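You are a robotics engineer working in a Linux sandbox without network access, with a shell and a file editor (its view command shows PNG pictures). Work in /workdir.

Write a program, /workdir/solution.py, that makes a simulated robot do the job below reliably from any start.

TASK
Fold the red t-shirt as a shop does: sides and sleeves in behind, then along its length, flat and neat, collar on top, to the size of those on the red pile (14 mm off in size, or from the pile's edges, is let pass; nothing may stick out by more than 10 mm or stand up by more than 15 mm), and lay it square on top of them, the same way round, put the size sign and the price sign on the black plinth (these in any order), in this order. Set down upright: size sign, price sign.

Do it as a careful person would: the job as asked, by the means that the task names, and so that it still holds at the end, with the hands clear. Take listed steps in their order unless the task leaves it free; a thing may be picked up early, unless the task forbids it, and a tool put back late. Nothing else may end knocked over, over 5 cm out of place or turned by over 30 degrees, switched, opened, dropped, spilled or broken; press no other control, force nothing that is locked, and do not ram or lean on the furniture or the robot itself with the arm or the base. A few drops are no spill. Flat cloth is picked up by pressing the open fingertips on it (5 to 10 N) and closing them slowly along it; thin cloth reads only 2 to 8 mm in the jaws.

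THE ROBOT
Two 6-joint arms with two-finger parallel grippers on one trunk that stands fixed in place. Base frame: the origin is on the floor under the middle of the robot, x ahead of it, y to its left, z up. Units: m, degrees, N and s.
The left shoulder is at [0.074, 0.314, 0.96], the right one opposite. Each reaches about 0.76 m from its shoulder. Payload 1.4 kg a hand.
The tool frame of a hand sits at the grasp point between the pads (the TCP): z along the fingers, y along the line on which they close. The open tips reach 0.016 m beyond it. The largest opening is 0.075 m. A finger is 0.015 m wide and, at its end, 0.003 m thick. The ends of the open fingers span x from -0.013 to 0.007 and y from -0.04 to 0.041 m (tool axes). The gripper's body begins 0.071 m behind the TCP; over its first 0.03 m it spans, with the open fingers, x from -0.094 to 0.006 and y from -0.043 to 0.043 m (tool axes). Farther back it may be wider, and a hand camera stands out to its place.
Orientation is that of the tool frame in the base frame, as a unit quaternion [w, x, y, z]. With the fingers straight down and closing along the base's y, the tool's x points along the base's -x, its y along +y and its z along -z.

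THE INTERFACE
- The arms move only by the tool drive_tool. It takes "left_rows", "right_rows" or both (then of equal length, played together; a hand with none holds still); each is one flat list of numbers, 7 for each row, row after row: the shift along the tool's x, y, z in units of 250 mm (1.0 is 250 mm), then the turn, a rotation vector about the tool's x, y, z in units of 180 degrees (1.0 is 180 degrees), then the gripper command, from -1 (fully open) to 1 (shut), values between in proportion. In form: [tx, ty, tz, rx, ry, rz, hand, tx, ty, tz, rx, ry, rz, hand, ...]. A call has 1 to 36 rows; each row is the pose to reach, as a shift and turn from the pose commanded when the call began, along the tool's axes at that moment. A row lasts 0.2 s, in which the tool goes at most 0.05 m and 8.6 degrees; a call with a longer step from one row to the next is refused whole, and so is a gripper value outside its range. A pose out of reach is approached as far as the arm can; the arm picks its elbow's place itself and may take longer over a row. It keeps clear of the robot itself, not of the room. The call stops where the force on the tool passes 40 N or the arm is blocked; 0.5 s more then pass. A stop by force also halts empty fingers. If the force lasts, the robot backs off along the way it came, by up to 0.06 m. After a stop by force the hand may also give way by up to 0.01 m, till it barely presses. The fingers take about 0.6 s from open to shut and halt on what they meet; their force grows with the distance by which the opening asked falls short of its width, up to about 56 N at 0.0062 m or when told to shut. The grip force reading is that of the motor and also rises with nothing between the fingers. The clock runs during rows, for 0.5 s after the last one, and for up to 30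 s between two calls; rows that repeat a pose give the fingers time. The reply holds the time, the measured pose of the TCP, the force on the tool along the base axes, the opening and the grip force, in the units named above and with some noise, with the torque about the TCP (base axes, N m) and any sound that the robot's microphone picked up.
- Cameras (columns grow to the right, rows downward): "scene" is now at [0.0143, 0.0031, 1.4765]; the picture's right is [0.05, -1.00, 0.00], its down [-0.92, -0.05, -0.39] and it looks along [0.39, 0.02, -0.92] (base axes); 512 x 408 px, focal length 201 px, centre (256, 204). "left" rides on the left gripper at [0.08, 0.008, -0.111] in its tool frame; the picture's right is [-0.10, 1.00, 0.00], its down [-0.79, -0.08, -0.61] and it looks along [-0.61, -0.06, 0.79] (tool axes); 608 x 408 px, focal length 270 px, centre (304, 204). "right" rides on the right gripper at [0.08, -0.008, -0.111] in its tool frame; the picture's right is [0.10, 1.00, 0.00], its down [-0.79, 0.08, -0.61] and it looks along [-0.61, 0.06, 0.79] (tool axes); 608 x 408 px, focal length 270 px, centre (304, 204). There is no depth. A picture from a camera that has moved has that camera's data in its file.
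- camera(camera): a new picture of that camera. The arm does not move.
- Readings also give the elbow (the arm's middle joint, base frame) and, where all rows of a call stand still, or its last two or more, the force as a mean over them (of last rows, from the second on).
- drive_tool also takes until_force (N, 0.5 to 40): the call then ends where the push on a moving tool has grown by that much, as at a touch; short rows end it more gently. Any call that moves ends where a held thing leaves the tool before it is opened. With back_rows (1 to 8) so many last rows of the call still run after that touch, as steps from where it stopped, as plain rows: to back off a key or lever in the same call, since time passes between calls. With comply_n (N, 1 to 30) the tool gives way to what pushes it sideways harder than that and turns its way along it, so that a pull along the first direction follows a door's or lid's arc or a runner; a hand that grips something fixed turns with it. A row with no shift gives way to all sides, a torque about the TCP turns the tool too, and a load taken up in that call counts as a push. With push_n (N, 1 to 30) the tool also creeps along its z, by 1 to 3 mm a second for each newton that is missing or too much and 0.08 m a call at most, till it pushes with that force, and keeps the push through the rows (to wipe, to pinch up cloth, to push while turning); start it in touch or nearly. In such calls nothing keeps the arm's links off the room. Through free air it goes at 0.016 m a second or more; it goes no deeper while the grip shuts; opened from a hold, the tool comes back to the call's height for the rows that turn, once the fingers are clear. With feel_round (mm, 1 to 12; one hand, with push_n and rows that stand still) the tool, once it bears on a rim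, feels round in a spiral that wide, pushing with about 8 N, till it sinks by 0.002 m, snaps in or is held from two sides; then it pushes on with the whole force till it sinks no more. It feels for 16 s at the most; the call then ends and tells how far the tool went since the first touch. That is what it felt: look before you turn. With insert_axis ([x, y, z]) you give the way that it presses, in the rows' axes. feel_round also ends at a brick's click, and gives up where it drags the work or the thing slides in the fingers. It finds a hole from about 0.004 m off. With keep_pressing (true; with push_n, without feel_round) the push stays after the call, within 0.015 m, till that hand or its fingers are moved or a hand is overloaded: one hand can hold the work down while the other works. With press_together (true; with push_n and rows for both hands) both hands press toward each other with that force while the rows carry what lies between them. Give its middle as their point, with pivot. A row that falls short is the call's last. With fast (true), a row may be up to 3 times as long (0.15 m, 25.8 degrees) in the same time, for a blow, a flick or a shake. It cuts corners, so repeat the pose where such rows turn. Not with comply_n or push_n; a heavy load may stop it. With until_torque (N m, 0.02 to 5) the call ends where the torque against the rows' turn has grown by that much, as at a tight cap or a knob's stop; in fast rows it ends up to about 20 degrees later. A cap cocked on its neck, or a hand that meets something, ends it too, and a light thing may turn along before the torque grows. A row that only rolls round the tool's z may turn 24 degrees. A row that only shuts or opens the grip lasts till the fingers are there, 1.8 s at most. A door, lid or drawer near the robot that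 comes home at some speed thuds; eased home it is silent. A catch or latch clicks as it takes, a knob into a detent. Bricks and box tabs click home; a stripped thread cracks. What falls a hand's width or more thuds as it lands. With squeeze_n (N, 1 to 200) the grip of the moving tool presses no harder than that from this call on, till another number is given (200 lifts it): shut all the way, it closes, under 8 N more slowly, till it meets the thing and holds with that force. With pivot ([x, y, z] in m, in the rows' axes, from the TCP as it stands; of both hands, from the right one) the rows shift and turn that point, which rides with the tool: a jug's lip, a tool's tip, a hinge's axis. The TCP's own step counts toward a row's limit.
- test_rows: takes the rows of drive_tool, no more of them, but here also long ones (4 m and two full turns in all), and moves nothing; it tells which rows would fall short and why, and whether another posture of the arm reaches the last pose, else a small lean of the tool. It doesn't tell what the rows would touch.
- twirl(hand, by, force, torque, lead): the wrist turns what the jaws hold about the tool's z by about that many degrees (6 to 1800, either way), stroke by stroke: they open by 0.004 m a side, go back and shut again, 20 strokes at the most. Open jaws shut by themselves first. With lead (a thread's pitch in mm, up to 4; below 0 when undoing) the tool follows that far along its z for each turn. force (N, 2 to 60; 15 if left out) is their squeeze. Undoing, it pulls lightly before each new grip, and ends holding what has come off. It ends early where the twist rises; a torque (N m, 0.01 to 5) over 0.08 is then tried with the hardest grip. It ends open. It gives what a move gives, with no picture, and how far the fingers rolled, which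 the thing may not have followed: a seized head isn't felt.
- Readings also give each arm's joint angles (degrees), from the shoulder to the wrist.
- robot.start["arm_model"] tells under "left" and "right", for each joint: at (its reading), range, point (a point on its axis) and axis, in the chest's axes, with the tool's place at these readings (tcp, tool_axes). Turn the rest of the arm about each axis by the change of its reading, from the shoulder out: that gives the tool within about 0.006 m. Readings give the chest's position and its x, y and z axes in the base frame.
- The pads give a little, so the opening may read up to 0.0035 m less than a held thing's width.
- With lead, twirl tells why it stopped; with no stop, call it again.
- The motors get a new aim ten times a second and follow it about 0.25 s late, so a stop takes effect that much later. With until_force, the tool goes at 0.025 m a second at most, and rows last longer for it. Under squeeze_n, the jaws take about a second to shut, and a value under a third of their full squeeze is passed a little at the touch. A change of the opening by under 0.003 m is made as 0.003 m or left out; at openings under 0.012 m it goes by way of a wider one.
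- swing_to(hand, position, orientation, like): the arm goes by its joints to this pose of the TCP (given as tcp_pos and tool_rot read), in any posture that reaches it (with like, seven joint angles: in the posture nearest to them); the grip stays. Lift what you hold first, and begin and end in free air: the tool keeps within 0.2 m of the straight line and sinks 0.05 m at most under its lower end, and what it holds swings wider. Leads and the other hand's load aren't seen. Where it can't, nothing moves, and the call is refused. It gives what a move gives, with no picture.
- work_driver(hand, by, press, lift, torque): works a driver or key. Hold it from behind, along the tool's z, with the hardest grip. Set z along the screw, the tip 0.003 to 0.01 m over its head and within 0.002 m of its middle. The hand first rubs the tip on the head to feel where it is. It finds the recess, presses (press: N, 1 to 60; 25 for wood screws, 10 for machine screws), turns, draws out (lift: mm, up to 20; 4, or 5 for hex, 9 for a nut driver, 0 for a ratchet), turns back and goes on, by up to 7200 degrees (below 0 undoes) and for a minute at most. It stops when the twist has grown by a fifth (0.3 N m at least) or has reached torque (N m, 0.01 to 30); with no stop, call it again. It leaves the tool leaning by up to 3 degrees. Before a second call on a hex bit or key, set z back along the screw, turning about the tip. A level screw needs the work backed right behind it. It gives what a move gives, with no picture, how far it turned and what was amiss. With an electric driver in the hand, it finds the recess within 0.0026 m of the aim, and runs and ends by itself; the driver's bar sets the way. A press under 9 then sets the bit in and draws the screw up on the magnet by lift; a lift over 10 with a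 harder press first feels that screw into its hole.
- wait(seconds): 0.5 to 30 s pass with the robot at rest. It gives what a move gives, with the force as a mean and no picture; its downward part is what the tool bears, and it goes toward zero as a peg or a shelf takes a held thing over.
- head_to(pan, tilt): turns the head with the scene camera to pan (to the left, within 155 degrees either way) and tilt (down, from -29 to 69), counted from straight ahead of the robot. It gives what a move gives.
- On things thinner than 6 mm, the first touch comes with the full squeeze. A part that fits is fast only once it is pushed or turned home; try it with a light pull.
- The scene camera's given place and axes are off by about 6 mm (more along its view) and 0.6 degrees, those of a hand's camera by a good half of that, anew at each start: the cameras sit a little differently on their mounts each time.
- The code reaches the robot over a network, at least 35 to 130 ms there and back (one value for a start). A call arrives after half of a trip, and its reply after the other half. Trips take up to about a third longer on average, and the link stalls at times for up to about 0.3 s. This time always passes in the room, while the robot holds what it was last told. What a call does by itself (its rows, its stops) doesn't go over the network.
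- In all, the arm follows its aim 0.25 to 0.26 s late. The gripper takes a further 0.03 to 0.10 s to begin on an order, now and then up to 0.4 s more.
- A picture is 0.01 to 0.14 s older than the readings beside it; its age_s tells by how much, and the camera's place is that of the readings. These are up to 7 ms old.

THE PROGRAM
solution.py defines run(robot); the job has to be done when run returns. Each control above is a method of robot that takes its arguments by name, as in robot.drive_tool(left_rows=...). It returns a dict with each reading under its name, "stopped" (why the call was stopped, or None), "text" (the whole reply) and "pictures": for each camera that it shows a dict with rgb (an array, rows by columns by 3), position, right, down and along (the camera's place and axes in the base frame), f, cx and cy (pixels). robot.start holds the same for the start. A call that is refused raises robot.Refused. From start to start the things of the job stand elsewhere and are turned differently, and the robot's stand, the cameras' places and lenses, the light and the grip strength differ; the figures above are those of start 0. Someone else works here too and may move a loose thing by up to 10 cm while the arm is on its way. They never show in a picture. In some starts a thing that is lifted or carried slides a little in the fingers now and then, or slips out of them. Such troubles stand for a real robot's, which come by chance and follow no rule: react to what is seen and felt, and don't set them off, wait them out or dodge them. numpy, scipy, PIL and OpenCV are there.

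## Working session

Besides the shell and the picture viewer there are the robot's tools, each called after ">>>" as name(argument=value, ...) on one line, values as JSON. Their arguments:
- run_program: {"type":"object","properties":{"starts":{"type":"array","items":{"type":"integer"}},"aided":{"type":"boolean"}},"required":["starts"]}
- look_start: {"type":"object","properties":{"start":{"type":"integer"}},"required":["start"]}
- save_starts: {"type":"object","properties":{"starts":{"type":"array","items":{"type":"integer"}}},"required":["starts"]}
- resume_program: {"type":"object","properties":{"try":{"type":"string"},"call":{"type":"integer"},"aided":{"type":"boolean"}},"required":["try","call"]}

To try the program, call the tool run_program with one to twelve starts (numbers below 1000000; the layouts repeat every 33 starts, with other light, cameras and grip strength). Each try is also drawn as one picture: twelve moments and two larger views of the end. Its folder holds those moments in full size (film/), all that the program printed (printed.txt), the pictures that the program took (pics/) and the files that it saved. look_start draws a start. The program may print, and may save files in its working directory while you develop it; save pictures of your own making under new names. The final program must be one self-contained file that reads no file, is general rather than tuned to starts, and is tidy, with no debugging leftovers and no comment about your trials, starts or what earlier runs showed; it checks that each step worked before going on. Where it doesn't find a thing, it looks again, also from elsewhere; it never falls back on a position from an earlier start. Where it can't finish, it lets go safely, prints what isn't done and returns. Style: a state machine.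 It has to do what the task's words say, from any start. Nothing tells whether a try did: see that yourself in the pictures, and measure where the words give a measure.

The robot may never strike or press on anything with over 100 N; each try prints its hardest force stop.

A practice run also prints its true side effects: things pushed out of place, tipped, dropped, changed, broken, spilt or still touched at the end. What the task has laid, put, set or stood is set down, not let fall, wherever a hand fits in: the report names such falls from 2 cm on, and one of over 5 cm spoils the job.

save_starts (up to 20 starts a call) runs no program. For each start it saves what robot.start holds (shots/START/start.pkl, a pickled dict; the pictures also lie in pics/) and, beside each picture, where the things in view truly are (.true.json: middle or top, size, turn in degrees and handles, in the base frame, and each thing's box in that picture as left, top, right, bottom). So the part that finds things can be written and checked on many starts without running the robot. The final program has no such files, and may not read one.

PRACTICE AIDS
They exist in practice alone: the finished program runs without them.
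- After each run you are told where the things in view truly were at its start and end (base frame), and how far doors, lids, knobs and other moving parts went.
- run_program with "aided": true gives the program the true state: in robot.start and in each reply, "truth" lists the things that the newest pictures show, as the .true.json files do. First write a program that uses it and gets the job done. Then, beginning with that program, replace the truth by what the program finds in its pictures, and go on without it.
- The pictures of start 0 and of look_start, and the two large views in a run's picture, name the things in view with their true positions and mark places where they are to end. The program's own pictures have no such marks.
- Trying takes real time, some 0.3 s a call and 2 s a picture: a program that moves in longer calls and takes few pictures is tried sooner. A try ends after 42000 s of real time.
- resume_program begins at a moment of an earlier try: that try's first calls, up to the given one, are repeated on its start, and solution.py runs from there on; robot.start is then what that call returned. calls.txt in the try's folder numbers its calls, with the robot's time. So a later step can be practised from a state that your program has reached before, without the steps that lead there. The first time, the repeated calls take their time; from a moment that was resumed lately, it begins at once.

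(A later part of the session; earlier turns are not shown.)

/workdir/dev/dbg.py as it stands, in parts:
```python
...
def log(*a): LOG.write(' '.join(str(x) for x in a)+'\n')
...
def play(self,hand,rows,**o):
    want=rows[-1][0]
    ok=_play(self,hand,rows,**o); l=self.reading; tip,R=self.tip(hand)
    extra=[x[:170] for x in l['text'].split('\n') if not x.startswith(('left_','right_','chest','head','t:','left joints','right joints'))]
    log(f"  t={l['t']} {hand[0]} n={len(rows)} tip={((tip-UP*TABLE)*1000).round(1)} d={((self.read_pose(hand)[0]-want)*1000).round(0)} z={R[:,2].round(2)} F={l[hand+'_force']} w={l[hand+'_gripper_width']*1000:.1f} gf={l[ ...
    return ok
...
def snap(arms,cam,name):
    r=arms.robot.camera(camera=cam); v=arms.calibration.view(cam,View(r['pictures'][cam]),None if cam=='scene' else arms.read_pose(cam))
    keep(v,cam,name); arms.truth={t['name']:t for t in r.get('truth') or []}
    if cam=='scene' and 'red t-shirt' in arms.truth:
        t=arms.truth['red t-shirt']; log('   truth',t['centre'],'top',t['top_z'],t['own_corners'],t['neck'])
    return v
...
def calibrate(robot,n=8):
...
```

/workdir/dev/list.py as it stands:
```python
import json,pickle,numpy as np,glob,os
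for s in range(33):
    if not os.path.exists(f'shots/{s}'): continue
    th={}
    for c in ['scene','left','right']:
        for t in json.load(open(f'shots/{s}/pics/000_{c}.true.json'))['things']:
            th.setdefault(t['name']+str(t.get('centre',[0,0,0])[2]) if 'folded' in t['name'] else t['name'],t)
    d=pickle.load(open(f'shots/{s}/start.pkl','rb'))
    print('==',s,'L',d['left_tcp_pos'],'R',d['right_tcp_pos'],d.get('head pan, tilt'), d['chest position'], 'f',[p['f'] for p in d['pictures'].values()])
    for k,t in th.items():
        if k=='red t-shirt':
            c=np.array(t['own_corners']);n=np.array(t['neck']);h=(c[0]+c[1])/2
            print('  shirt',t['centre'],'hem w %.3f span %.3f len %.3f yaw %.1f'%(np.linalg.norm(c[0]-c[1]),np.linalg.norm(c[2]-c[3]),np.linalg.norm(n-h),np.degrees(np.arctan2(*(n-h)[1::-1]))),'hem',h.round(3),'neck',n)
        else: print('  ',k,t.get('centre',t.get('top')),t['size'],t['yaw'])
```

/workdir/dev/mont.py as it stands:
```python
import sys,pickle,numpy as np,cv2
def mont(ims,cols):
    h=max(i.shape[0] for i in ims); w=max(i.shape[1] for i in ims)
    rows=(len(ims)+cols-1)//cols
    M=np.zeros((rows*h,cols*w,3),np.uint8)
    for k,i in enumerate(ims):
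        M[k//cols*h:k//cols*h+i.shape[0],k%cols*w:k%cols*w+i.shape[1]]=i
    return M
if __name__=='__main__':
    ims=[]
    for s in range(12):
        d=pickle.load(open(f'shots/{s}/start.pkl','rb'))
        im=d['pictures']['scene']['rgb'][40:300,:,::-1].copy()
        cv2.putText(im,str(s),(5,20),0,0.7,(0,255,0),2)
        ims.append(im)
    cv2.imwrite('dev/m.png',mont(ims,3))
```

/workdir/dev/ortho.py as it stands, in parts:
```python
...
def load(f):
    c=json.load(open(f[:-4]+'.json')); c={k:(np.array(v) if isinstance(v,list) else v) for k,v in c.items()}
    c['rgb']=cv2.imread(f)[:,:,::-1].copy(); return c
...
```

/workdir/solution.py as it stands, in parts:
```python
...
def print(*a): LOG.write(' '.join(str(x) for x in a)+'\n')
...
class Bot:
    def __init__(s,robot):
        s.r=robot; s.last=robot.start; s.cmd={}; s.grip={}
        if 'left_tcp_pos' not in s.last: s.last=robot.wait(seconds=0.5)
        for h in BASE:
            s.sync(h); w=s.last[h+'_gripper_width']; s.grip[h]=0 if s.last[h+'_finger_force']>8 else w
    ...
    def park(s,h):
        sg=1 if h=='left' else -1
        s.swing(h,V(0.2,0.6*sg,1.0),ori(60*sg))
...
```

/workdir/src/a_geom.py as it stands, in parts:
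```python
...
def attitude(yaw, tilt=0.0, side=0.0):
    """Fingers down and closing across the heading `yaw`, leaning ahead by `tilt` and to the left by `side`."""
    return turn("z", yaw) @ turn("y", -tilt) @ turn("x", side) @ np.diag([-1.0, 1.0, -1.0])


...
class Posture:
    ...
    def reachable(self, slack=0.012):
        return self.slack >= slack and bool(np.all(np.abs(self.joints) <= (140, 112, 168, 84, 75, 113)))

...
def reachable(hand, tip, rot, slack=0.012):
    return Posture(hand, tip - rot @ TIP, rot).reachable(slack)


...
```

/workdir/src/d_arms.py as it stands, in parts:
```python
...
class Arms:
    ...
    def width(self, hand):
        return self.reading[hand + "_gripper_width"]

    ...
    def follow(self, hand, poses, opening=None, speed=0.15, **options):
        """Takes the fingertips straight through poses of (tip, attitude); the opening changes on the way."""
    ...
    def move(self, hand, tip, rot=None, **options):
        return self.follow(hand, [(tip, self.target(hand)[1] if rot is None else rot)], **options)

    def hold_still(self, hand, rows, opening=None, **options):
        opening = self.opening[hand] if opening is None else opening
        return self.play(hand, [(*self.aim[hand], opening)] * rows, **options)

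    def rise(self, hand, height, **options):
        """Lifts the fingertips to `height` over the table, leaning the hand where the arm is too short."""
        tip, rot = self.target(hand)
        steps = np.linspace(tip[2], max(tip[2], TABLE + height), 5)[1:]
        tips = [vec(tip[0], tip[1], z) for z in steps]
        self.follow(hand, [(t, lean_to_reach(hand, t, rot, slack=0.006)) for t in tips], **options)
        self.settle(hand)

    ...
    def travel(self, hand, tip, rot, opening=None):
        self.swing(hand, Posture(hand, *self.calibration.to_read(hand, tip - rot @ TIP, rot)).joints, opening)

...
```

```bash
cd /workdir; cat dev/e3.py; cat dev/v.py dev/ortho.py; python3 dev/list.py; cat runs/006_start2/log.txt 2>/dev/null | head -80
```

```text
def run(robot):
    b=Bot(robot)
    b.park('right'); b.park('left'); b.last=robot.head_to(pan=0,tilt=58)
    t=b.shirt(); F=tframe(t); data=[]
    rng=np.random.default_rng(1)
    for h,sg in (('left',1),('right',-1)):
        n=0
        b.swing(h,V(0.35,0.2*sg,0.95),ori(0))
        while n<30:
            yaw=rng.uniform(-130,130); R=ori(yaw,rng.uniform(-15,40),rng.uniform(-25,25))
            aim=F(rng.uniform(0.1,0.25),rng.uniform(-0.08,0.08))
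            d=R@V(-0.35,0,0.94); p=aim-d*rng.uniform(0.2,0.36)-R@V(0.08,0,-0.111)
            if margin(h,p,R)<8 or p[2]<0.83: continue
            try: b.swing(h,p,R)
            except robot.Refused as e: print('refused',e); continue
            n+=1; b.last=robot.wait(seconds=0.5)
            pic=b.cam(h); pic=dict(pic); pic['rgb']=cv2.imencode('.png',pic['rgb'])[1]
            data.append((h,{k:v for k,v in b.last.items() if k.startswith(h)},pic))
        b.swing(h,V(0.35,0.2*sg,0.95),ori(0))
        b.park(h)
    print(b.shirt())
    pickle.dump((t,data,robot.start['arm_model']),open('cal.pkl','wb'))
import sys,cv2,numpy as np,glob
sys.path.insert(0,'/workdir/dev')
from mont import mont
# usage: v.py cols scale file[:x0,y0,x1,y1] ...
cols=int(sys.argv[1]);sc=float(sys.argv[2]);ims=[]
for a in sys.argv[3:]:
    f,*c=a.split(':')
    for g in sorted(glob.glob(f)):
        im=cv2.imread(g)
        if c:
            x0,y0,x1,y1=map(int,c[0].split(','));im=im[y0:y1,x0:x1]
        s=float(c[1]) if len(c)>1 else sc
        im=cv2.resize(im,None,fx=s,fy=s,interpolation=cv2.INTER_CUBIC if s>1 else cv2.INTER_AREA)
        cv2.putText(im,g.split('/')[-1][:-4],(3,14),0,0.5,(0,255,0),1)
        ims.append(im)
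cv2.imwrite('/workdir/dev/m.png',mont(ims,cols))
import json,cv2,numpy as np
def load(f):
    c=json.load(open(f[:-4]+'.json')); c={k:(np.array(v) if isinstance(v,list) else v) for k,v in c.items()}
    c['rgb']=cv2.imread(f)[:,:,::-1].copy(); return c
def proj(c,P):
    d=P-c['position']; z=d@c['along']
    return c['cx']+c['f']*(d@c['right'])/z, c['cy']+c['f']*(d@c['down'])/z
def ortho(c,x0,x1,y0,y1,z=0.743,res=0.001,grid=0.05):
    X,Y=np.meshgrid(np.arange(x1,x0,-res),np.arange(y1,y0,-res),indexing='ij')
    u,v=proj(c,np.stack([X,Y,np.full_like(X,z)],-1))
    im=cv2.remap(c['rgb'][:,:,::-1],(u-.5).astype('f4'),(v-.5).astype('f4'),cv2.INTER_CUBIC)
    if grid:
        for x in np.arange(np.ceil(x0/grid)*grid,x1,grid):
            r=int((x1-x)/res); cv2.putText(im,'%.2f'%x,(0,r+4),0,0.35,(255,0,0),1)
            for y in np.arange(np.ceil(y0/grid)*grid,y1,grid):
                q=int((y1-y)/res); cv2.circle(im,(q,r),1,(255,255,0),-1)
        for y in np.arange(np.ceil(y0/grid)*grid,y1,grid):
            cv2.putText(im,'%.2f'%y,(int((y1-y)/res)-14,im.shape[0]-3),0,0.35,(255,0,0),1)
    return im
if __name__=='__main__':
    import sys,glob
    from mont import mont
    cols=int(sys.argv[1]); box=list(map(float,sys.argv[2].split(','))); ims=[]
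    for a in sys.argv[3:]:
        for f in sorted(glob.glob(a)):
            im=ortho(load(f),*box); cv2.putText(im,f.split('/')[1].split('_')[1]+' '+f.split('/')[-1][:-4],(30,14),0,0.5,(0,120,0),1); ims.append(im)
    cv2.imwrite('/workdir/dev/m.png',mont(ims,cols))
== 0 L [0.2837, 0.5717, 0.9529] R [0.2706, -0.0386, 0.9528] [2.9, 67.1] [0.0, 0.0001, 0.9602] f [201.1, 269.7, 269.7]
  shirt [0.572, 0.029, 0.742] hem w 0.269 span 0.419 len 0.343 yaw 1.1 hem [0.39  0.026 0.744] neck [0.732 0.032 0.742]
   size sign [0.403, 0.256, 0.761] [0.052, 0.026, 0.042] -17.0
   black plinth [0.415, -0.34, 0.755] [0.184, 0.07] -90.0
   price sign [0.531, 0.432, 0.761] [0.052, 0.026, 0.042] -111.0
   folded red t-shirt0.77 [0.573, -0.278, 0.77] [0.163, 0.178, 0.02] -105.0
   folded red t-shirt0.75 [0.57, -0.282, 0.75] [0.163, 0.178, 0.02] -108.0
== 1 L [0.2627, 0.465, 0.9527] R [0.3092, -0.1258, 0.9528] [-8.2, 59.4] [-0.0002, 0.0001, 0.9601] f [233.1, 269.7, 269.7]
  shirt [0.494, -0.059, 0.742] hem w 0.269 span 0.419 len 0.343 yaw -6.3 hem [ 0.312 -0.038  0.744] neck [ 0.653 -0.076  0.742]
   size sign [0.399, 0.316, 0.761] [0.052, 0.026, 0.042] -104.0
   black plinth [0.315, -0.44, 0.755] [0.184, 0.07] -90.0
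   price sign [0.472, 0.218, 0.761] [0.052, 0.026, 0.042] -118.0
   folded red t-shirt0.77 [0.488, -0.425, 0.77] [0.163, 0.178, 0.02] -94.0
   folded red t-shirt0.75 [0.484, -0.426, 0.75] [0.163, 0.178, 0.02] -97.0
== 2 L [0.3018, 0.2535, 0.9526] R [0.271, -0.038, 0.9523] [2.5, 61.6] [-0.0, 0.0002, 0.96] f [192.4, 269.7, 269.7]
  shirt [0.473, 0.026, 0.742] hem w 0.269 span 0.418 len 0.343 yaw 5.2 hem [0.291 0.01  0.744] neck [0.633 0.041 0.742]
   size sign [0.25, 0.457, 0.761] [0.052, 0.026, 0.042] -86.0
   black plinth [0.265, -0.34, 0.755] [0.184, 0.07] -90.0
   price sign [0.262, 0.312, 0.761] [0.052, 0.026, 0.042] 153.0
   folded red t-shirt0.77 [0.518, -0.334, 0.77] [0.163, 0.178, 0.02] -97.0
   folded red t-shirt0.75 [0.515, -0.337, 0.75] [0.163, 0.178, 0.02] -99.0
== 3 L [0.2418, 0.484, 0.9947] R [0.3116, -0.1209, 0.9526] [-17.4, 68.8] [-0.0, -0.0001, 0.96] f [191.3, 269.7, 269.7]
  shirt [0.45, 0.018, 0.742] hem w 0.269 span 0.418 len 0.342 yaw -2.4 hem [0.268 0.026 0.744] neck [0.61  0.011 0.742]
   size sign [0.302, 0.262, 0.761] [0.052, 0.026, 0.042] 51.0
   black plinth [0.315, -0.39, 0.755] [0.184, 0.07] -90.0
   price sign [0.414, 0.347, 0.761] [0.052, 0.026, 0.042] 16.0
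   folded red t-shirt0.77 [0.567, -0.352, 0.77] [0.163, 0.178, 0.02] -86.0
   folded red t-shirt0.75 [0.566, -0.347, 0.75] [0.163, 0.178, 0.02] -88.0
== 4 L [0.2962, 0.5597, 0.9504] R [0.3238, -0.0749, 0.9528] [-10.1, 63.4] [0.0, -0.0002, 0.9599] f [225.1, 269.7, 269.7]
  shirt [0.548, 0.011, 0.742] hem w 0.268 span 0.416 len 0.343 yaw 3.5 hem [0.366 0.    0.744] neck [0.708 0.021 0.742]
   size sign [0.422, 0.243, 0.761] [0.052, 0.026, 0.042] 159.0
   black plinth [0.365, -0.34, 0.755] [0.184, 0.07] -90.0
   price sign [0.642, 0.322, 0.761] [0.052, 0.026, 0.042] -140.0
   folded red t-shirt0.77 [0.58, -0.283, 0.77] [0.163, 0.178, 0.02] -81.0
   folded red t-shirt0.75 [0.578, -0.275, 0.75] [0.163, 0.178, 0.02] -83.0
== 5 L [0.3171, 0.2347, 0.9523] R [0.2691, -0.0476, 0.9525] [0.6, 60.5] [0.0002, 0.0001, 0.96] f [237.4, 269.7, 269.7]
  shirt [0.512, 0.01, 0.742] hem w 0.269 span 0.418 len 0.343 yaw 7.0 hem [ 0.331 -0.011  0.744] neck [0.671 0.03  0.742]
   size sign [0.466, 0.455, 0.761] [0.052, 0.026, 0.042] -97.0
   black plinth [0.365, -0.34, 0.755] [0.184, 0.07] -90.0
   price sign [0.373, 0.26, 0.761] [0.052, 0.026, 0.042] -153.0
   folded red t-shirt0.77 [0.58, -0.304, 0.77] [0.163, 0.178, 0.02] -90.0
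   folded red t-shirt0.75 [0.576, -0.302, 0.75] [0.163, 0.178, 0.02] -93.0
== 6 L [0.2754, 0.446, 0.9517] R [0.3596, -0.1631, 0.9527] [-18.4, 65.1] [-0.0002, 0.0003, 0.9599] f [253.9, 269.7, 269.7]
  shirt [0.447, -0.099, 0.742] hem w 0.269 span 0.418 len 0.343 yaw -5.5 hem [ 0.266 -0.081  0.744] neck [ 0.608 -0.114  0.742]
   size sign [0.339, 0.141, 0.761] [0.052, 0.026, 0.042] 160.0
   black plinth [0.315, -0.44, 0.755] [0.184, 0.07] -90.0
   price sign [0.385, 0.23, 0.761] [0.052, 0.026, 0.042] 163.0
   folded red t-shirt0.77 [0.579, -0.403, 0.77] [0.163, 0.178, 0.02] -81.0
   folded red t-shirt0.75 [0.577, -0.396, 0.75] [0.163, 0.178, 0.02] -84.0
== 7 L [0.2704, 0.4466, 0.9771] R [0.2535, -0.1001, 1.0156] [-10.4, 61.3] [-0.0001, -0.0001, 0.96] f [197.7, 269.7, 269.7]
  shirt [0.538, -0.023, 0.742] hem w 0.269 span 0.417 len 0.341 yaw -2.6 hem [ 0.357 -0.016  0.743] neck [ 0.698 -0.031  0.742]
   size sign [0.366, 0.262, 0.761] [0.052, 0.026, 0.042] 30.0
   black plinth [0.365, -0.44, 0.755] [0.184, 0.07] -90.0
   price sign [0.405, 0.138, 0.761] [0.052, 0.026, 0.042] 33.0
== 8 L [0.2689, 0.4486, 0.9746] R [0.3356, -0.2083, 0.9916] [-12.7, 60.4] [0.0002, 0.0, 0.96] f [238.7, 269.7, 269.7]
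  shirt [0.545, -0.064, 0.742] hem w 0.268 span 0.418 len 0.343 yaw -3.3 hem [ 0.363 -0.054  0.744] neck [ 0.705 -0.074  0.742]
   size sign [0.438, 0.274, 0.761] [0.052, 0.026, 0.042] -99.0
   black plinth [0.415, -0.44, 0.755] [0.184, 0.07] -90.0
   price sign [0.478, 0.122, 0.761] [0.052, 0.026, 0.042] 170.0
   folded red t-shirt0.77 [0.567, -0.526, 0.77] [0.163, 0.178, 0.02] -110.0
== 9 L [0.3613, 0.1593, 0.9524] R [0.3097, -0.1227, 0.9523] [-8.1, 59.2] [0.0, 0.0001, 0.9601] f [200.7, 269.7, 269.7]
  shirt [0.483, -0.062, 0.742] hem w 0.269 span 0.418 len 0.343 yaw 1.8 hem [ 0.3   -0.068  0.744] neck [ 0.643 -0.057  0.742]
   size sign [0.389, 0.121, 0.761] [0.052, 0.026, 0.042] -124.0
   black plinth [0.365, -0.44, 0.755] [0.184, 0.07] -90.0
   price sign [0.585, 0.33, 0.761] [0.052, 0.026, 0.042] -101.0
   folded red t-shirt0.77 [0.56, -0.39, 0.77] [0.163, 0.178, 0.02] -73.0
   folded red t-shirt0.75 [0.557, -0.383, 0.75] [0.163, 0.178, 0.02] -76.0
== 10 L [0.259, 0.4713, 0.9524] R [0.3106, -0.1197, 0.9532] [-5.4, 56.4] [-0.0001, -0.0002, 0.96] f [249.6, 269.7, 269.7]
  shirt [0.46, 0.024, 0.742] hem w 0.269 span 0.418 len 0.343 yaw 0.1 hem [0.278 0.024 0.744] neck [0.62  0.024 0.742]
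   size sign [0.38, 0.393, 0.761] [0.052, 0.026, 0.042] 164.0
   black plinth [0.315, -0.44, 0.755] [0.184, 0.07] -90.0
   price sign [0.589, 0.198, 0.761] [0.052, 0.026, 0.042] -84.0
   folded red t-shirt0.77 [0.563, -0.399, 0.77] [0.163, 0.178, 0.02] -111.0
   folded red t-shirt0.75 [0.561, -0.4, 0.75] [0.163, 0.178, 0.02] -114.0
== 11 L [0.2043, 0.5155, 1.0173] R [0.2682, -0.053, 0.99] [1.2, 60.8] [0.0, -0.0, 0.96] f [245.4, 269.7, 269.7]
  shirt [0.54, 0.092, 0.742] hem w 0.269 span 0.419 len 0.344 yaw 15.3 hem [0.365 0.044 0.744] neck [0.696 0.134 0.742]
   size sign [0.467, 0.385, 0.761] [0.052, 0.026, 0.042] 73.0
   black plinth [0.365, -0.29, 0.755] [0.184, 0.07] -90.0
   price sign [0.544, 0.45, 0.761] [0.052, 0.026, 0.042] 165.0
   folded red t-shirt0.77 [0.57, -0.276, 0.77] [0.163, 0.178, 0.02] -86.0
   folded red t-shirt0.75 [0.569, -0.272, 0.75] [0.163, 0.178, 0.02] -89.0
== 12 L [0.1956, 0.523, 1.0189] R [0.2735, -0.0126, 0.9526] [-0.8, 52.7] [-0.0001, 0.0001, 0.96] f [233.9, 269.7, 269.7]
  shirt [0.472, 0.08, 0.742] hem w 0.270 span 0.419 len 0.344 yaw 15.2 hem [0.296 0.032 0.744] neck [0.628 0.122 0.742]
   size sign [0.324, 0.356, 0.761] [0.052, 0.026, 0.042] -120.0
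   black plinth [0.315, -0.29, 0.755] [0.184, 0.07] -90.0
   price sign [0.452, 0.443, 0.761] [0.052, 0.026, 0.042] -40.0
   folded red t-shirt0.77 [0.466, -0.319, 0.77] [0.163, 0.178, 0.02] -82.0
   folded red t-shirt0.75 [0.464, -0.312, 0.75] [0.163, 0.178, 0.02] -85.0
== 13 L [0.2599, 0.4667, 0.9851] R [0.3187, -0.099, 0.9529] [-11.6, 61.3] [0.0001, 0.0, 0.9601] f [257.0, 269.7, 269.7]
  shirt [0.574, -0.031, 0.742] hem w 0.270 span 0.419 len 0.343 yaw 9.4 hem [ 0.394 -0.061  0.744] neck [ 0.732 -0.005  0.742]
   size sign [0.374, 0.251, 0.761] [0.052, 0.026, 0.042] -173.0
   black plinth [0.415, -0.39, 0.755] [0.184, 0.07] -90.0
   price sign [0.435, 0.172, 0.761] [0.052, 0.026, 0.042] -61.0
== 14 L [0.3405, 0.5087, 0.9516] R [0.2848, -0.1738, 1.0223] [-13.5, 62.5] [0.0001, -0.0, 0.9599] f [257.6, 269.7, 269.7]
  shirt [0.523, -0.073, 0.742] hem w 0.269 span 0.418 len 0.343 yaw -2.4 hem [ 0.34  -0.066  0.744] neck [ 0.683 -0.08   0.742]
   size sign [0.335, 0.18, 0.761] [0.052, 0.026, 0.042] 16.0
   black plinth [0.365, -0.44, 0.755] [0.184, 0.07] -90.0
   price sign [0.546, 0.223, 0.761] [0.052, 0.026, 0.042] -72.0
== 15 L [0.2995, 0.1465, 1.0016] R [0.2629, -0.0734, 0.9819] [-2.0, 60.9] [0.0001, -0.0002, 0.9599] f [197.1, 269.7, 269.7]
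  shirt [0.465, 0.016, 0.742] hem w 0.270 span 0.418 len 0.343 yaw 4.6 hem [0.283 0.002 0.744] neck [0.625 0.029 0.742]
   size sign [0.387, 0.221, 0.761] [0.052, 0.026, 0.042] -12.0
   black plinth [0.315, -0.34, 0.755] [0.184, 0.07] -90.0
   price sign [0.313, 0.262, 0.761] [0.052, 0.026, 0.042] 66.0
   folded red t-shirt0.77 [0.455, -0.413, 0.77] [0.163, 0.178, 0.02] -98.0
== 16 L [0.3204, 0.2309, 0.9893] R [0.2701, -0.0404, 0.9529] [2.5, 59.3] [-0.0001, 0.0001, 0.96] f [223.6, 269.7, 269.7]
  shirt [0.521, 0.005, 0.742] hem w 0.270 span 0.418 len 0.343 yaw 1.2 hem [0.338 0.001 0.744] neck [0.681 0.008 0.742]
   size sign [0.439, 0.212, 0.761] [0.052, 0.026, 0.042] 163.0
   black plinth [0.415, -0.34, 0.755] [0.184, 0.07] -90.0
   price sign [0.411, 0.391, 0.761] [0.052, 0.026, 0.042] -156.0
== 17 L [0.3212, 0.2297, 0.989] R [0.3132, -0.1143, 0.9528] [1.7, 56.0] [-0.0001, -0.0001, 0.96] f [192.7, 269.7, 269.7]
  shirt [0.494, -0.017, 0.742] hem w 0.269 span 0.418 len 0.343 yaw 8.9 hem [ 0.314 -0.045  0.744] neck [0.652 0.008 0.742]
   size sign [0.37, 0.314, 0.761] [0.052, 0.026, 0.042] 51.0
   black plinth [0.315, -0.39, 0.755] [0.184, 0.07] -90.0
   price sign [0.467, 0.331, 0.761] [0.052, 0.026, 0.042] 165.0
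   folded red t-shirt0.77 [0.589, -0.344, 0.77] [0.163, 0.178, 0.02] -92.0
   folded red t-shirt0.75 [0.586, -0.343, 0.75] [0.163, 0.178, 0.02] -95.0
== 18 L [0.3161, 0.1073, 0.9526] R [0.2579, -0.0879, 1.0172] [-10.0, 61.2] [-0.0, 0.0, 0.9598] f [218.1, 269.7, 269.7]
  shirt [0.509, -0.09, 0.742] hem w 0.270 span 0.418 len 0.343 yaw -4.1 hem [ 0.327 -0.078  0.744] neck [ 0.669 -0.102  0.742]
   size sign [0.367, 0.215, 0.761] [0.052, 0.026, 0.042] 1.0
   black plinth [0.365, -0.44, 0.755] [0.184, 0.07] -90.0
   price sign [0.372, 0.287, 0.761] [0.052, 0.026, 0.042] 145.0
== 19 L [0.3075, 0.1316, 0.9526] R [0.358, -0.1664, 0.9526] [-11.1, 59.3] [0.0002, -0.0001, 0.9602] f [198.3, 269.7, 269.7]
  shirt [0.588, -0.093, 0.742] hem w 0.270 span 0.418 len 0.343 yaw 4.3 hem [ 0.406 -0.106  0.744] neck [ 0.748 -0.081  0.742]
   size sign [0.396, 0.2, 0.761] [0.052, 0.026, 0.042] -114.0
   black plinth [0.415, -0.44, 0.755] [0.184, 0.07] -90.0
   price sign [0.482, 0.339, 0.761] [0.052, 0.026, 0.042] 150.0
   folded red t-shirt0.77 [0.568, -0.46, 0.77] [0.163, 0.178, 0.02] -56.0
   folded red t-shirt0.75 [0.561, -0.46, 0.75] [0.163, 0.178, 0.02] -59.0
== 20 L [0.2822, 0.4315, 1.0134] R [0.3285, -0.2192, 0.9525] [-14.7, 56.6] [-0.0001, -0.0001, 0.96] f [260.4, 269.7, 269.7]
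  shirt [0.543, -0.04, 0.742] hem w 0.269 span 0.419 len 0.343 yaw -3.1 hem [ 0.36  -0.031  0.744] neck [ 0.703 -0.049  0.742]
   size sign [0.423, 0.208, 0.761] [0.052, 0.026, 0.042] -69.0
   black plinth [0.415, -0.49, 0.755] [0.184, 0.07] -90.0
   price sign [0.506, 0.129, 0.761] [0.052, 0.026, 0.042] -42.0
== 21 L [0.2898, 0.1653, 0.9863] R [0.2643, -0.0722, 1.0041] [-4.7, 61.6] [-0.0001, -0.0, 0.96] f [242.2, 269.7, 269.7]
  shirt [0.547, -0.03, 0.742] hem w 0.269 span 0.418 len 0.343 yaw 7.1 hem [ 0.366 -0.052  0.744] neck [ 0.706 -0.01   0.742]
   size sign [0.392, 0.349, 0.761] [0.052, 0.026, 0.042] -58.0
   black plinth [0.365, -0.39, 0.755] [0.184, 0.07] -90.0
   price sign [0.339, 0.271, 0.761] [0.052, 0.026, 0.042] 123.0
== 22 L [0.3475, 0.1863, 0.9525] R [0.3227, -0.0891, 0.9526] [-18.9, 62.9] [0.0001, -0.0001, 0.96] f [196.9, 269.7, 269.7]
  shirt [0.473, -0.021, 0.742] hem w 0.269 span 0.418 len 0.343 yaw 13.3 hem [ 0.296 -0.063  0.744] neck [0.63  0.016 0.742]
   size sign [0.247, 0.277, 0.761] [0.052, 0.026, 0.042] -47.0
   black plinth [0.265, -0.39, 0.755] [0.184, 0.07] -90.0
   price sign [0.406, 0.27, 0.761] [0.052, 0.026, 0.042] -65.0
   folded red t-shirt0.77 [0.406, -0.48, 0.77] [0.163, 0.178, 0.02] -93.0
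   folded red t-shirt0.75 [0.403, -0.48, 0.75] [0.163, 0.178, 0.02] -95.0
== 23 L [0.3438, 0.1928, 0.9527] R [0.3213, -0.0862, 0.9531] [-7.5, 63.2] [0.0, -0.0001, 0.96] f [226.8, 269.7, 269.7]
  shirt [0.458, -0.104, 0.742] hem w 0.269 span 0.418 len 0.343 yaw 2.8 hem [ 0.275 -0.112  0.744] neck [ 0.618 -0.096  0.742]
   size sign [0.339, 0.4, 0.761] [0.052, 0.026, 0.042] -74.0
   black plinth [0.265, -0.44, 0.755] [0.184, 0.07] -90.0
   price sign [0.273, 0.266, 0.761] [0.052, 0.026, 0.042] -132.0
== 24 L [0.239, 0.486, 1.0262] R [0.2658, -0.0683, 0.9903] [-7.3, 55.5] [0.0, -0.0001, 0.96] f [211.4, 269.7, 269.7]
  shirt [0.551, -0.027, 0.742] hem w 0.269 span 0.418 len 0.342 yaw 6.8 hem [ 0.37  -0.048  0.744] neck [ 0.71  -0.008  0.742]
   size sign [0.398, 0.3, 0.761] [0.052, 0.026, 0.042] 91.0
   black plinth [0.365, -0.39, 0.755] [0.184, 0.07] -90.0
   price sign [0.441, 0.371, 0.761] [0.052, 0.026, 0.042] 8.0
== 25 L [0.2748, 0.4418, 1.0188] R [0.3802, -0.2326, 0.9527] [-7.7, 68.7] [0.0, -0.0, 0.9602] f [202.0, 269.7, 269.7]
  shirt [0.473, -0.074, 0.742] hem w 0.269 span 0.418 len 0.343 yaw 0.1 hem [ 0.29  -0.074  0.744] neck [ 0.633 -0.074  0.742]
   size sign [0.357, 0.118, 0.761] [0.052, 0.026, 0.042] -39.0
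   black plinth [0.315, -0.44, 0.755] [0.184, 0.07] -90.0
   price sign [0.593, 0.217, 0.761] [0.052, 0.026, 0.042] 30.0
   folded red t-shirt0.77 [0.498, -0.396, 0.77] [0.163, 0.178, 0.02] -60.0
   folded red t-shirt0.75 [0.492, -0.393, 0.75] [0.163, 0.178, 0.02] -63.0
== 26 L [0.3633, 0.4701, 0.9503] R [0.306, -0.2498, 1.0243] [-17.8, 58.5] [-0.0001, 0.0, 0.96] f [231.5, 269.7, 269.7]
  shirt [0.438, -0.089, 0.742] hem w 0.270 span 0.418 len 0.343 yaw -8.0 hem [ 0.258 -0.064  0.744] neck [ 0.598 -0.111  0.742]
   size sign [0.375, 0.162, 0.761] [0.052, 0.026, 0.042] -49.0
   black plinth [0.265, -0.49, 0.755] [0.184, 0.07] -90.0
   price sign [0.565, 0.149, 0.761] [0.052, 0.026, 0.042] 113.0
   folded red t-shirt0.77 [0.442, -0.471, 0.77] [0.163, 0.178, 0.02] -123.0
   folded red t-shirt0.75 [0.44, -0.465, 0.75] [0.163, 0.178, 0.02] -126.0
== 27 L [0.3579, 0.3735, 0.9525] R [0.273, -0.0185, 0.9849] [-3.7, 62.7] [0.0002, 0.0001, 0.9601] f [191.9, 269.7, 269.7]
  shirt [0.43, 0.1, 0.742] hem w 0.269 span 0.418 len 0.343 yaw 2.4 hem [0.248 0.092 0.744] neck [0.59  0.107 0.742]
   size sign [0.378, 0.377, 0.761] [0.052, 0.026, 0.042] -127.0
   black plinth [0.315, -0.29, 0.755] [0.184, 0.07] -90.0
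   price sign [0.451, 0.371, 0.761] [0.052, 0.026, 0.042] -50.0
   folded red t-shirt0.77 [0.523, -0.278, 0.77] [0.163, 0.178, 0.02] -107.0
   folded red t-shirt0.75 [0.52, -0.282, 0.75] [0.163, 0.178, 0.02] -109.0
== 28 L [0.3171, 0.1026, 0.9527] R [0.349, -0.1812, 0.9528] [-12.8, 62.3] [0.0001, -0.0, 0.96] f [231.7, 269.7, 269.7]
  shirt [0.491, -0.068, 0.742] hem w 0.269 span 0.418 len 0.343 yaw 7.5 hem [ 0.31  -0.092  0.744] neck [ 0.65  -0.047  0.742]
   size sign [0.331, 0.229, 0.761] [0.052, 0.026, 0.042] -93.0
   black plinth [0.365, -0.44, 0.755] [0.184, 0.07] -90.0
   price sign [0.479, 0.279, 0.761] [0.052, 0.026, 0.042] 0.0
   folded red t-shirt0.77 [0.594, -0.447, 0.77] [0.163, 0.178, 0.02] -93.0
   folded red t-shirt0.75 [0.591, -0.447, 0.75] [0.163, 0.178, 0.02] -95.0
== 29 L [0.2882, 0.1679, 0.9993] R [0.3263, -0.0739, 0.9526] [-7.8, 62.1] [-0.0002, 0.0, 0.9601] f [249.9, 269.7, 269.7]
  shirt [0.433, 0.02, 0.742] hem w 0.269 span 0.418 len 0.343 yaw 2.4 hem [0.25  0.012 0.744] neck [0.593 0.027 0.742]
   size sign [0.266, 0.311, 0.761] [0.052, 0.026, 0.042] 3.0
   black plinth [0.265, -0.39, 0.755] [0.184, 0.07] -90.0
   price sign [0.389, 0.278, 0.761] [0.052, 0.026, 0.042] 78.0
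   folded red t-shirt0.77 [0.46, -0.439, 0.77] [0.163, 0.178, 0.02] -112.0
   folded red t-shirt0.75 [0.457, -0.44, 0.75] [0.163, 0.178, 0.02] -114.0
== 30 L [0.2307, 0.4991, 0.9758] R [0.2691, -0.0456, 0.9523] [-3.9, 60.8] [0.0, 0.0, 0.9601] f [229.7, 269.7, 269.7]
  shirt [0.474, 0.036, 0.742] hem w 0.269 span 0.418 len 0.343 yaw -2.3 hem [0.292 0.042 0.744] neck [0.634 0.029 0.742]
   size sign [0.47, 0.286, 0.761] [0.052, 0.026, 0.042] -9.0
   black plinth [0.365, -0.34, 0.755] [0.184, 0.07] -90.0
   price sign [0.569, 0.391, 0.761] [0.052, 0.026, 0.042] 51.0
== 31 L [0.2215, 0.5039, 0.9752] R [0.2713, -0.0271, 0.9526] [3.2, 60.9] [0.0, -0.0, 0.9602] f [228.1, 269.7, 269.7]
  shirt [0.51, 0.028, 0.742] hem w 0.269 span 0.419 len 0.343 yaw -3.1 hem [0.328 0.037 0.744] neck [0.67  0.019 0.742]
   size sign [0.4, 0.465, 0.761] [0.052, 0.026, 0.042] -28.0
   black plinth [0.365, -0.34, 0.755] [0.184, 0.07] -90.0
   price sign [0.527, 0.283, 0.761] [0.052, 0.026, 0.042] 75.0
   folded red t-shirt0.77 [0.522, -0.304, 0.77] [0.163, 0.178, 0.02] -96.0
   folded red t-shirt0.75 [0.518, -0.306, 0.75] [0.163, 0.178, 0.02] -99.0
== 32 L [0.1927, 0.522, 1.0281] R [0.2721, -0.0238, 0.9528] [6.8, 53.4] [0.0, 0.0001, 0.9599] f [192.2, 269.7, 269.7]
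  shirt [0.52, 0.085, 0.742] hem w 0.269 span 0.418 len 0.343 yaw -9.7 hem [0.34  0.115 0.744] neck [0.678 0.058 0.742]
   size sign [0.317, 0.37, 0.761] [0.052, 0.026, 0.042] 116.0
   black plinth [0.315, -0.29, 0.755] [0.184, 0.07] -90.0
   price sign [0.5, 0.466, 0.761] [0.052, 0.026, 0.042] -26.0
   folded red t-shirt0.77 [0.501, -0.23, 0.77] [0.163, 0.178, 0.02] -77.0
   folded red t-shirt0.75 [0.498, -0.222, 0.75] [0.163, 0.178, 0.02] -80.0
```

View /workdir/start0/pics/000_scene.png

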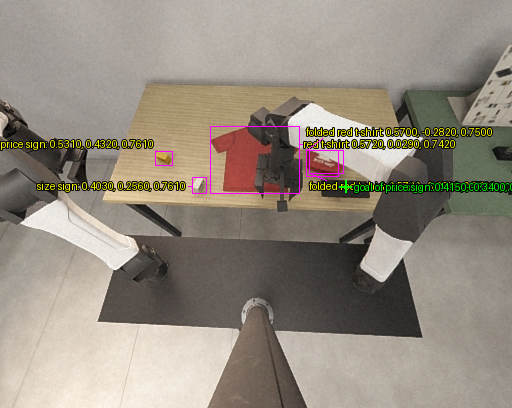

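```bash
cd /workdir; cat >> dev/dbg.py <<'EOF'

import os
STARTS=__STARTS__
def layout(robot):
    p=np.r_[robot.start['left_tcp_pos'],robot.start['right_tcp_pos']]
    return int(np.argmin(np.linalg.norm(np.array(STARTS)-p,axis=1)))
EOF
python3 - <<'EOF'
import pickle,numpy as np
S=[]
for s in range(33):
    d=pickle.load(open(f'/workdir/shots/{s}/start.pkl','rb')); S.append([round(float(x),4) for x in list(d['left_tcp_pos'])+list(d['right_tcp_pos'])])
t=open('/workdir/dev/dbg.py').read().replace('__STARTS__',repr(S)); open('/workdir/dev/dbg.py','w').write(t)
S=np.array(S); D=np.linalg.norm(S[:,None]-S,axis=2)+np.eye(33); print(D.min())
EOF
cat > dev/e4.py <<'EOF'

def pinch(arms,hand,point,rot,opening,steps,shift=0.0,push=6,height=0.0):
    """point: middle between the open fingertips; shift: how far (tool y) the hand goes while closing"""
    arms.travel(hand,point+UP*0.05,rot,opening)
    arms.move(hand,point+UP*(height+0.006),rot,speed=0.08)
    arms.hold_still(hand,6,push_n=push)
    pos,r=arms.aim[hand]
    rows=[(pos+r[:,1]*shift*f,r,opening*(1-f)) for f in np.arange(1,steps+1)/steps]
    arms.play(hand,rows+rows[-1:],push_n=push)
    return arms.width(hand)

def cuff_v(u): return np.interp(u,[0.191,0.265,0.296],[0.170,0.214,0.162])

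def side(arms,shirt,hand,u,opening,outside,steps,pin,name):
    s=SIGN[hand]; vf=0.0815
    vout=cuff_v(u)+outside; vg=vout-opening
    p=shirt.at(u,s*(vout-opening/2)); R=vg-vf
    path=[shirt.at(u,s*(vf+R*np.cos(a)),0.8*R*np.sin(a)+0.012*a/np.pi) for a in np.linspace(0,np.pi,13)[1:]]
    tilt=next(t for t in range(0,50) if all(reachable(hand,q,attitude(shirt.yaw,t),0.016) for q in path+[p+UP*0.05]))
    rot=attitude(shirt.yaw,tilt); log(name,'u',u,'op',opening,'out',outside,'steps',steps,'pin',pin,'tilt',tilt,'vg',vg)
    w=pinch(arms,hand,p,rot,opening,steps,shift=-s*opening/2*pin)
    snap(arms,hand,name+'pinch')
    if w<0.001:
        arms.rise(hand,0.05); arms.park(hand); snap(arms,'scene',name+'fail'); return
    arms.follow(hand,[(q,rot) for q in path[:6]],speed=0.1); snap(arms,hand,name+'mid'); snap(arms,'scene',name+'mid')
    arms.follow(hand,[(q,rot) for q in path[6:]],speed=0.1); snap(arms,hand,name+'end'); snap(arms,'scene',name+'end')
    arms.move(hand,path[-1]+shirt.axes@vec(0,-s*0.02,0.01),opening=0.04,speed=0.05)
    arms.rise(hand,0.08)
    arms.travel(hand,shirt.at(0.1,s*0.03,0.17),attitude(shirt.yaw-s*20,5),FULL_OPEN); snap(arms,hand,name+'done')
    arms.park(hand); snap(arms,'scene',name+'done')

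VAR={2:((0.22,0.04,0.004,6,1),(0.22,0.04,0.004,6,0)),
     3:((0.24,0.04,0.004,6,1),(0.24,0.03,0.004,5,1)),
     10:((0.26,0.04,0.004,6,1),(0.26,0.04,-0.008,6,1)),
     12:((0.22,0.03,0.004,5,1),(0.22,0.03,-0.008,5,1)),
     15:((0.205,0.04,0.004,6,1),(0.205,0.03,-0.008,5,0)),
     27:((0.24,0.04,-0.008,6,1),(0.24,0.04,0.004,2,1)),
     29:((0.24,0.02,0.004,4,1),(0.24,0.02,-0.008,4,1)),
     30:((0.23,0.05,0.004,6,1),(0.23,0.03,0.004,2,0))}
def run(robot):
    L=layout(robot); log('layout',L,os.getcwd())
    arms,shirt=calibrate(robot)
    snap(arms,'scene','cal')
    for hand,v in zip(HANDS,VAR[L]):
        try: side(arms,shirt,hand,*v,hand[0].upper())
        except Exception as e:
            import traceback; log(traceback.format_exc())
EOF
cat > dev/b.sh <<'EOF'
#!/bin/sh
cd /workdir; cat src/[a-x]_*.py dev/dbg.py "$@" > solution.py; python3 -m py_compile solution.py && echo built
EOF
chmod +x dev/b.sh; dev/b.sh dev/e4.py
```

```text
0.00816088230524126
built
```

>>> run_program(starts=[2,3,10,12,15,27,29,30], aided=true)

```text
start 2: the program ran to its end; ended at 117 s after 74 calls; force stops 0; side effects: none; picture: runs/008_start2/film.png
truly, at the start (base frame, m): red t-shirt middle [0.473, 0.026, 0.742], its own corners (two of the hem, then the upper outer ends) [[0.303, -0.124, 0.742], [0.279, 0.144, 0.745], [0.541, 0.242, 0.743], [0.579, -0.174, 0.743]], the middle of its top edge [0.633, 0.041, 0.742], 100% lying open; size sign middle [0.25, 0.457, 0.761], turned -86.0 degrees; black plinth top [0.265, -0.34, 0.755], turned -90.0 degrees; price sign middle [0.262, 0.312, 0.761], turned 153.0 degrees; folded red t-shirt middle [0.518, -0.334, 0.77], turned -97.0 degrees; folded red t-shirt middle [0.515, -0.337, 0.75], turned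 -99.0 degrees
truly, at the end (base frame, m): red t-shirt middle [0.478, 0.022, 0.747], its own corners (two of the hem, then the upper outer ends) [[0.304, -0.072, 0.756], [0.298, 0.067, 0.747], [0.561, 0.071, 0.751], [0.541, -0.01, 0.763]], the middle of its top edge [0.636, 0.047, 0.742], 57% lying open; size sign middle [0.25, 0.457, 0.761], turned -86.0 degrees; black plinth top [0.265, -0.34, 0.755], turned -90.0 degrees; price sign middle [0.262, 0.312, 0.761], turned 153.0 degrees

start 3: the program ran to its end; ended at 113 s after 74 calls; force stops 0; side effects: none; picture: runs/008_start3/film.png
truly, at the start (base frame, m): red t-shirt middle [0.45, 0.018, 0.742], its own corners (two of the hem, then the upper outer ends) [[0.262, -0.109, 0.742], [0.274, 0.16, 0.745], [0.546, 0.223, 0.743], [0.528, -0.195, 0.743]], the middle of its top edge [0.61, 0.011, 0.742], 100% lying open; size sign middle [0.302, 0.262, 0.761], turned 51.0 degrees; black plinth top [0.315, -0.39, 0.755], turned -90.0 degrees; price sign middle [0.414, 0.347, 0.761], turned 16.0 degrees; folded red t-shirt middle [0.567, -0.352, 0.77], turned -86.0 degrees; folded red t-shirt middle [0.566, -0.347, 0.75], turned -88.0 degrees
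truly, at the end (base frame, m): red t-shirt middle [0.455, 0.014, 0.747], its own corners (two of the hem, then the upper outer ends) [[0.268, -0.046, 0.751], [0.282, 0.089, 0.747], [0.538, 0.018, 0.758], [0.529, 0.037, 0.772]], the middle of its top edge [0.616, 0.012, 0.742], 56% lying open; size sign middle [0.302, 0.262, 0.761], turned 51.0 degrees; black plinth top [0.315, -0.39, 0.755], turned -90.0 degrees; price sign middle [0.414, 0.347, 0.761], turned 16.0 degrees

start 10: the program ran to its end; ended at 119 s after 74 calls; force stops 0; side effects: none; picture: runs/008_start10/film.png
truly, at the start (base frame, m): red t-shirt middle [0.46, 0.024, 0.742], its own corners (two of the hem, then the upper outer ends) [[0.278, -0.111, 0.742], [0.277, 0.158, 0.745], [0.547, 0.233, 0.743], [0.548, -0.185, 0.743]], the middle of its top edge [0.62, 0.024, 0.742], 100% lying open; size sign middle [0.38, 0.393, 0.761], turned 164.0 degrees; black plinth top [0.315, -0.44, 0.755], turned -90.0 degrees; price sign middle [0.589, 0.198, 0.761], turned -84.0 degrees; folded red t-shirt middle [0.563, -0.399, 0.77], turned -111.0 degrees; folded red t-shirt middle [0.561, -0.4, 0.75], turned -114.0 degrees
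truly, at the end (base frame, m): red t-shirt middle [0.472, 0.02, 0.747], its own corners (two of the hem, then the upper outer ends) [[0.291, -0.048, 0.748], [0.295, 0.085, 0.747], [0.54, 0.006, 0.752], [0.547, 0.036, 0.77]], the middle of its top edge [0.634, 0.028, 0.742], 55% lying open; size sign middle [0.38, 0.393, 0.761], turned 164.0 degrees; black plinth top [0.315, -0.44, 0.755], turned -90.0 degrees; price sign middle [0.589, 0.198, 0.761], turned -84.0 degrees

start 12: the program ran to its end; ended at 113 s after 73 calls; force stops 0; side effects: none; picture: runs/008_start12/film.png
truly, at the start (base frame, m): red t-shirt middle [0.472, 0.08, 0.742], its own corners (two of the hem, then the upper outer ends) [[0.332, -0.098, 0.742], [0.261, 0.162, 0.745], [0.502, 0.305, 0.743], [0.612, -0.099, 0.743]], the middle of its top edge [0.628, 0.122, 0.742], 100% lying open; size sign middle [0.324, 0.356, 0.761], turned -120.0 degrees; black plinth top [0.315, -0.29, 0.755], turned -90.0 degrees; price sign middle [0.452, 0.443, 0.761], turned -40.0 degrees; folded red t-shirt middle [0.466, -0.319, 0.77], turned -82.0 degrees; folded red t-shirt middle [0.464, -0.312, 0.75], turned -85.0 degrees
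truly, at the end (base frame, m): red t-shirt middle [0.474, 0.077, 0.747], its own corners (two of the hem, then the upper outer ends) [[0.321, -0.041, 0.751], [0.287, 0.087, 0.747], [0.551, 0.128, 0.758], [0.516, 0.047, 0.77]], the middle of its top edge [0.625, 0.132, 0.742], 59% lying open; size sign middle [0.324, 0.356, 0.761], turned -120.0 degrees; black plinth top [0.315, -0.29, 0.755], turned -90.0 degrees; price sign middle [0.452, 0.443, 0.761], turned -40.0 degrees; folded red t-shirt middle [0.466, -0.319, 0.77], turned -82.0 degrees

start 15: the program ran to its end; ended at 110 s after 74 calls; force stops 0; side effects: none; picture: runs/008_start15/film.png
truly, at the start (base frame, m): red t-shirt middle [0.465, 0.016, 0.742], its own corners (two of the hem, then the upper outer ends) [[0.294, -0.133, 0.742], [0.272, 0.136, 0.745], [0.535, 0.232, 0.743], [0.569, -0.185, 0.743]], the middle of its top edge [0.625, 0.029, 0.742], 100% lying open; size sign middle [0.387, 0.221, 0.761], turned -12.0 degrees; black plinth top [0.315, -0.34, 0.755], turned -90.0 degrees; price sign middle [0.313, 0.262, 0.761], turned 66.0 degrees; folded red t-shirt middle [0.455, -0.413, 0.77], turned -98.0 degrees
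truly, at the end (base frame, m): red t-shirt middle [0.465, 0.012, 0.747], its own corners (two of the hem, then the upper outer ends) [[0.289, -0.064, 0.747], [0.283, 0.049, 0.748], [0.539, 0.077, 0.759], [0.542, -0.052, 0.767]], the middle of its top edge [0.624, 0.029, 0.742], 57% lying open; size sign middle [0.387, 0.221, 0.761], turned -12.0 degrees; black plinth top [0.315, -0.34, 0.755], turned -90.0 degrees; price sign middle [0.313, 0.262, 0.761], turned 66.0 degrees; folded red t-shirt middle [0.455, -0.413, 0.77], turned -98.0 degrees; folded red t-shirt middle [0.452, -0.416, 0.75], turned -101.0 degrees

start 27: the program ran to its end; ended at 118 s after 74 calls; force stops 0; side effects: none; picture: runs/008_start27/film.png
truly, at the start (base frame, m): red t-shirt middle [0.43, 0.1, 0.742], its own corners (two of the hem, then the upper outer ends) [[0.253, -0.042, 0.742], [0.242, 0.227, 0.745], [0.509, 0.313, 0.743], [0.526, -0.105, 0.743]], the middle of its top edge [0.59, 0.107, 0.742], 100% lying open; size sign middle [0.378, 0.377, 0.761], turned -127.0 degrees; black plinth top [0.315, -0.29, 0.755], turned -90.0 degrees; price sign middle [0.451, 0.371, 0.761], turned -50.0 degrees; folded red t-shirt middle [0.523, -0.278, 0.77], turned -107.0 degrees; folded red t-shirt middle [0.52, -0.282, 0.75], turned -109.0 degrees
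truly, at the end (base frame, m): red t-shirt middle [0.437, 0.092, 0.747], its own corners (two of the hem, then the upper outer ends) [[0.258, 0.018, 0.748], [0.255, 0.131, 0.748], [0.52, 0.124, 0.761], [0.496, 0.076, 0.773]], the middle of its top edge [0.596, 0.106, 0.742], 57% lying open; size sign middle [0.378, 0.377, 0.761], turned -127.0 degrees; black plinth top [0.315, -0.29, 0.755], turned -90.0 degrees; price sign middle [0.451, 0.371, 0.761], turned -50.0 degrees

start 29: the program ran to its end; ended at 108 s after 65 calls; force stops 0; side effects: none; picture: runs/008_start29/film.png
truly, at the start (base frame, m): red t-shirt middle [0.433, 0.02, 0.742], its own corners (two of the hem, then the upper outer ends) [[0.256, -0.122, 0.742], [0.245, 0.147, 0.745], [0.511, 0.233, 0.743], [0.529, -0.185, 0.743]], the middle of its top edge [0.593, 0.027, 0.742], 100% lying open; size sign middle [0.266, 0.311, 0.761], turned 3.0 degrees; black plinth top [0.265, -0.39, 0.755], turned -90.0 degrees; price sign middle [0.389, 0.278, 0.761], turned 78.0 degrees; folded red t-shirt middle [0.46, -0.439, 0.77], turned -112.0 degrees; folded red t-shirt middle [0.457, -0.44, 0.75], turned -114.0 degrees
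truly, at the end (base frame, m): red t-shirt middle [0.432, 0.034, 0.745], its own corners (two of the hem, then the upper outer ends) [[0.256, -0.082, 0.757], [0.249, 0.147, 0.744], [0.509, 0.229, 0.743], [0.462, -0.022, 0.769]], the middle of its top edge [0.594, 0.027, 0.742], 87% lying open; size sign middle [0.266, 0.311, 0.761], turned 3.0 degrees; black plinth top [0.265, -0.39, 0.755], turned -90.0 degrees; price sign middle [0.389, 0.278, 0.761], turned 78.0 degrees; folded red t-shirt middle [0.46, -0.439, 0.77], turned -112.0 degrees; folded red t-shirt middle [0.457, -0.44, 0.75], turned -114.0 degrees

start 30: the program ran to its end; ended at 111 s after 74 calls; force stops 0; side effects: none; picture: runs/008_start30/film.png
truly, at the start (base frame, m): red t-shirt middle [0.474, 0.036, 0.742], its own corners (two of the hem, then the upper outer ends) [[0.286, -0.092, 0.742], [0.297, 0.177, 0.745], [0.569, 0.241, 0.743], [0.553, -0.177, 0.743]], the middle of its top edge [0.634, 0.029, 0.742], 100% lying open; size sign middle [0.47, 0.286, 0.761], turned -9.0 degrees; black plinth top [0.365, -0.34, 0.755], turned -90.0 degrees; price sign middle [0.569, 0.391, 0.761], turned 51.0 degrees
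truly, at the end (base frame, m): red t-shirt middle [0.48, 0.033, 0.747], its own corners (two of the hem, then the upper outer ends) [[0.295, -0.034, 0.753], [0.305, 0.104, 0.747], [0.56, 0.069, 0.75], [0.541, 0.024, 0.785]], the middle of its top edge [0.64, 0.034, 0.742], 57% lying open; size sign middle [0.47, 0.286, 0.761], turned -9.0 degrees; black plinth top [0.365, -0.34, 0.755], turned -90.0 degrees; price sign middle [0.569, 0.391, 0.761], turned 51.0 degrees; folded red t-shirt middle [0.501, -0.436, 0.77], turned -89.0 degrees; folded red t-shirt middle [0.497, -0.433, 0.75], turned -91.0 degrees
```

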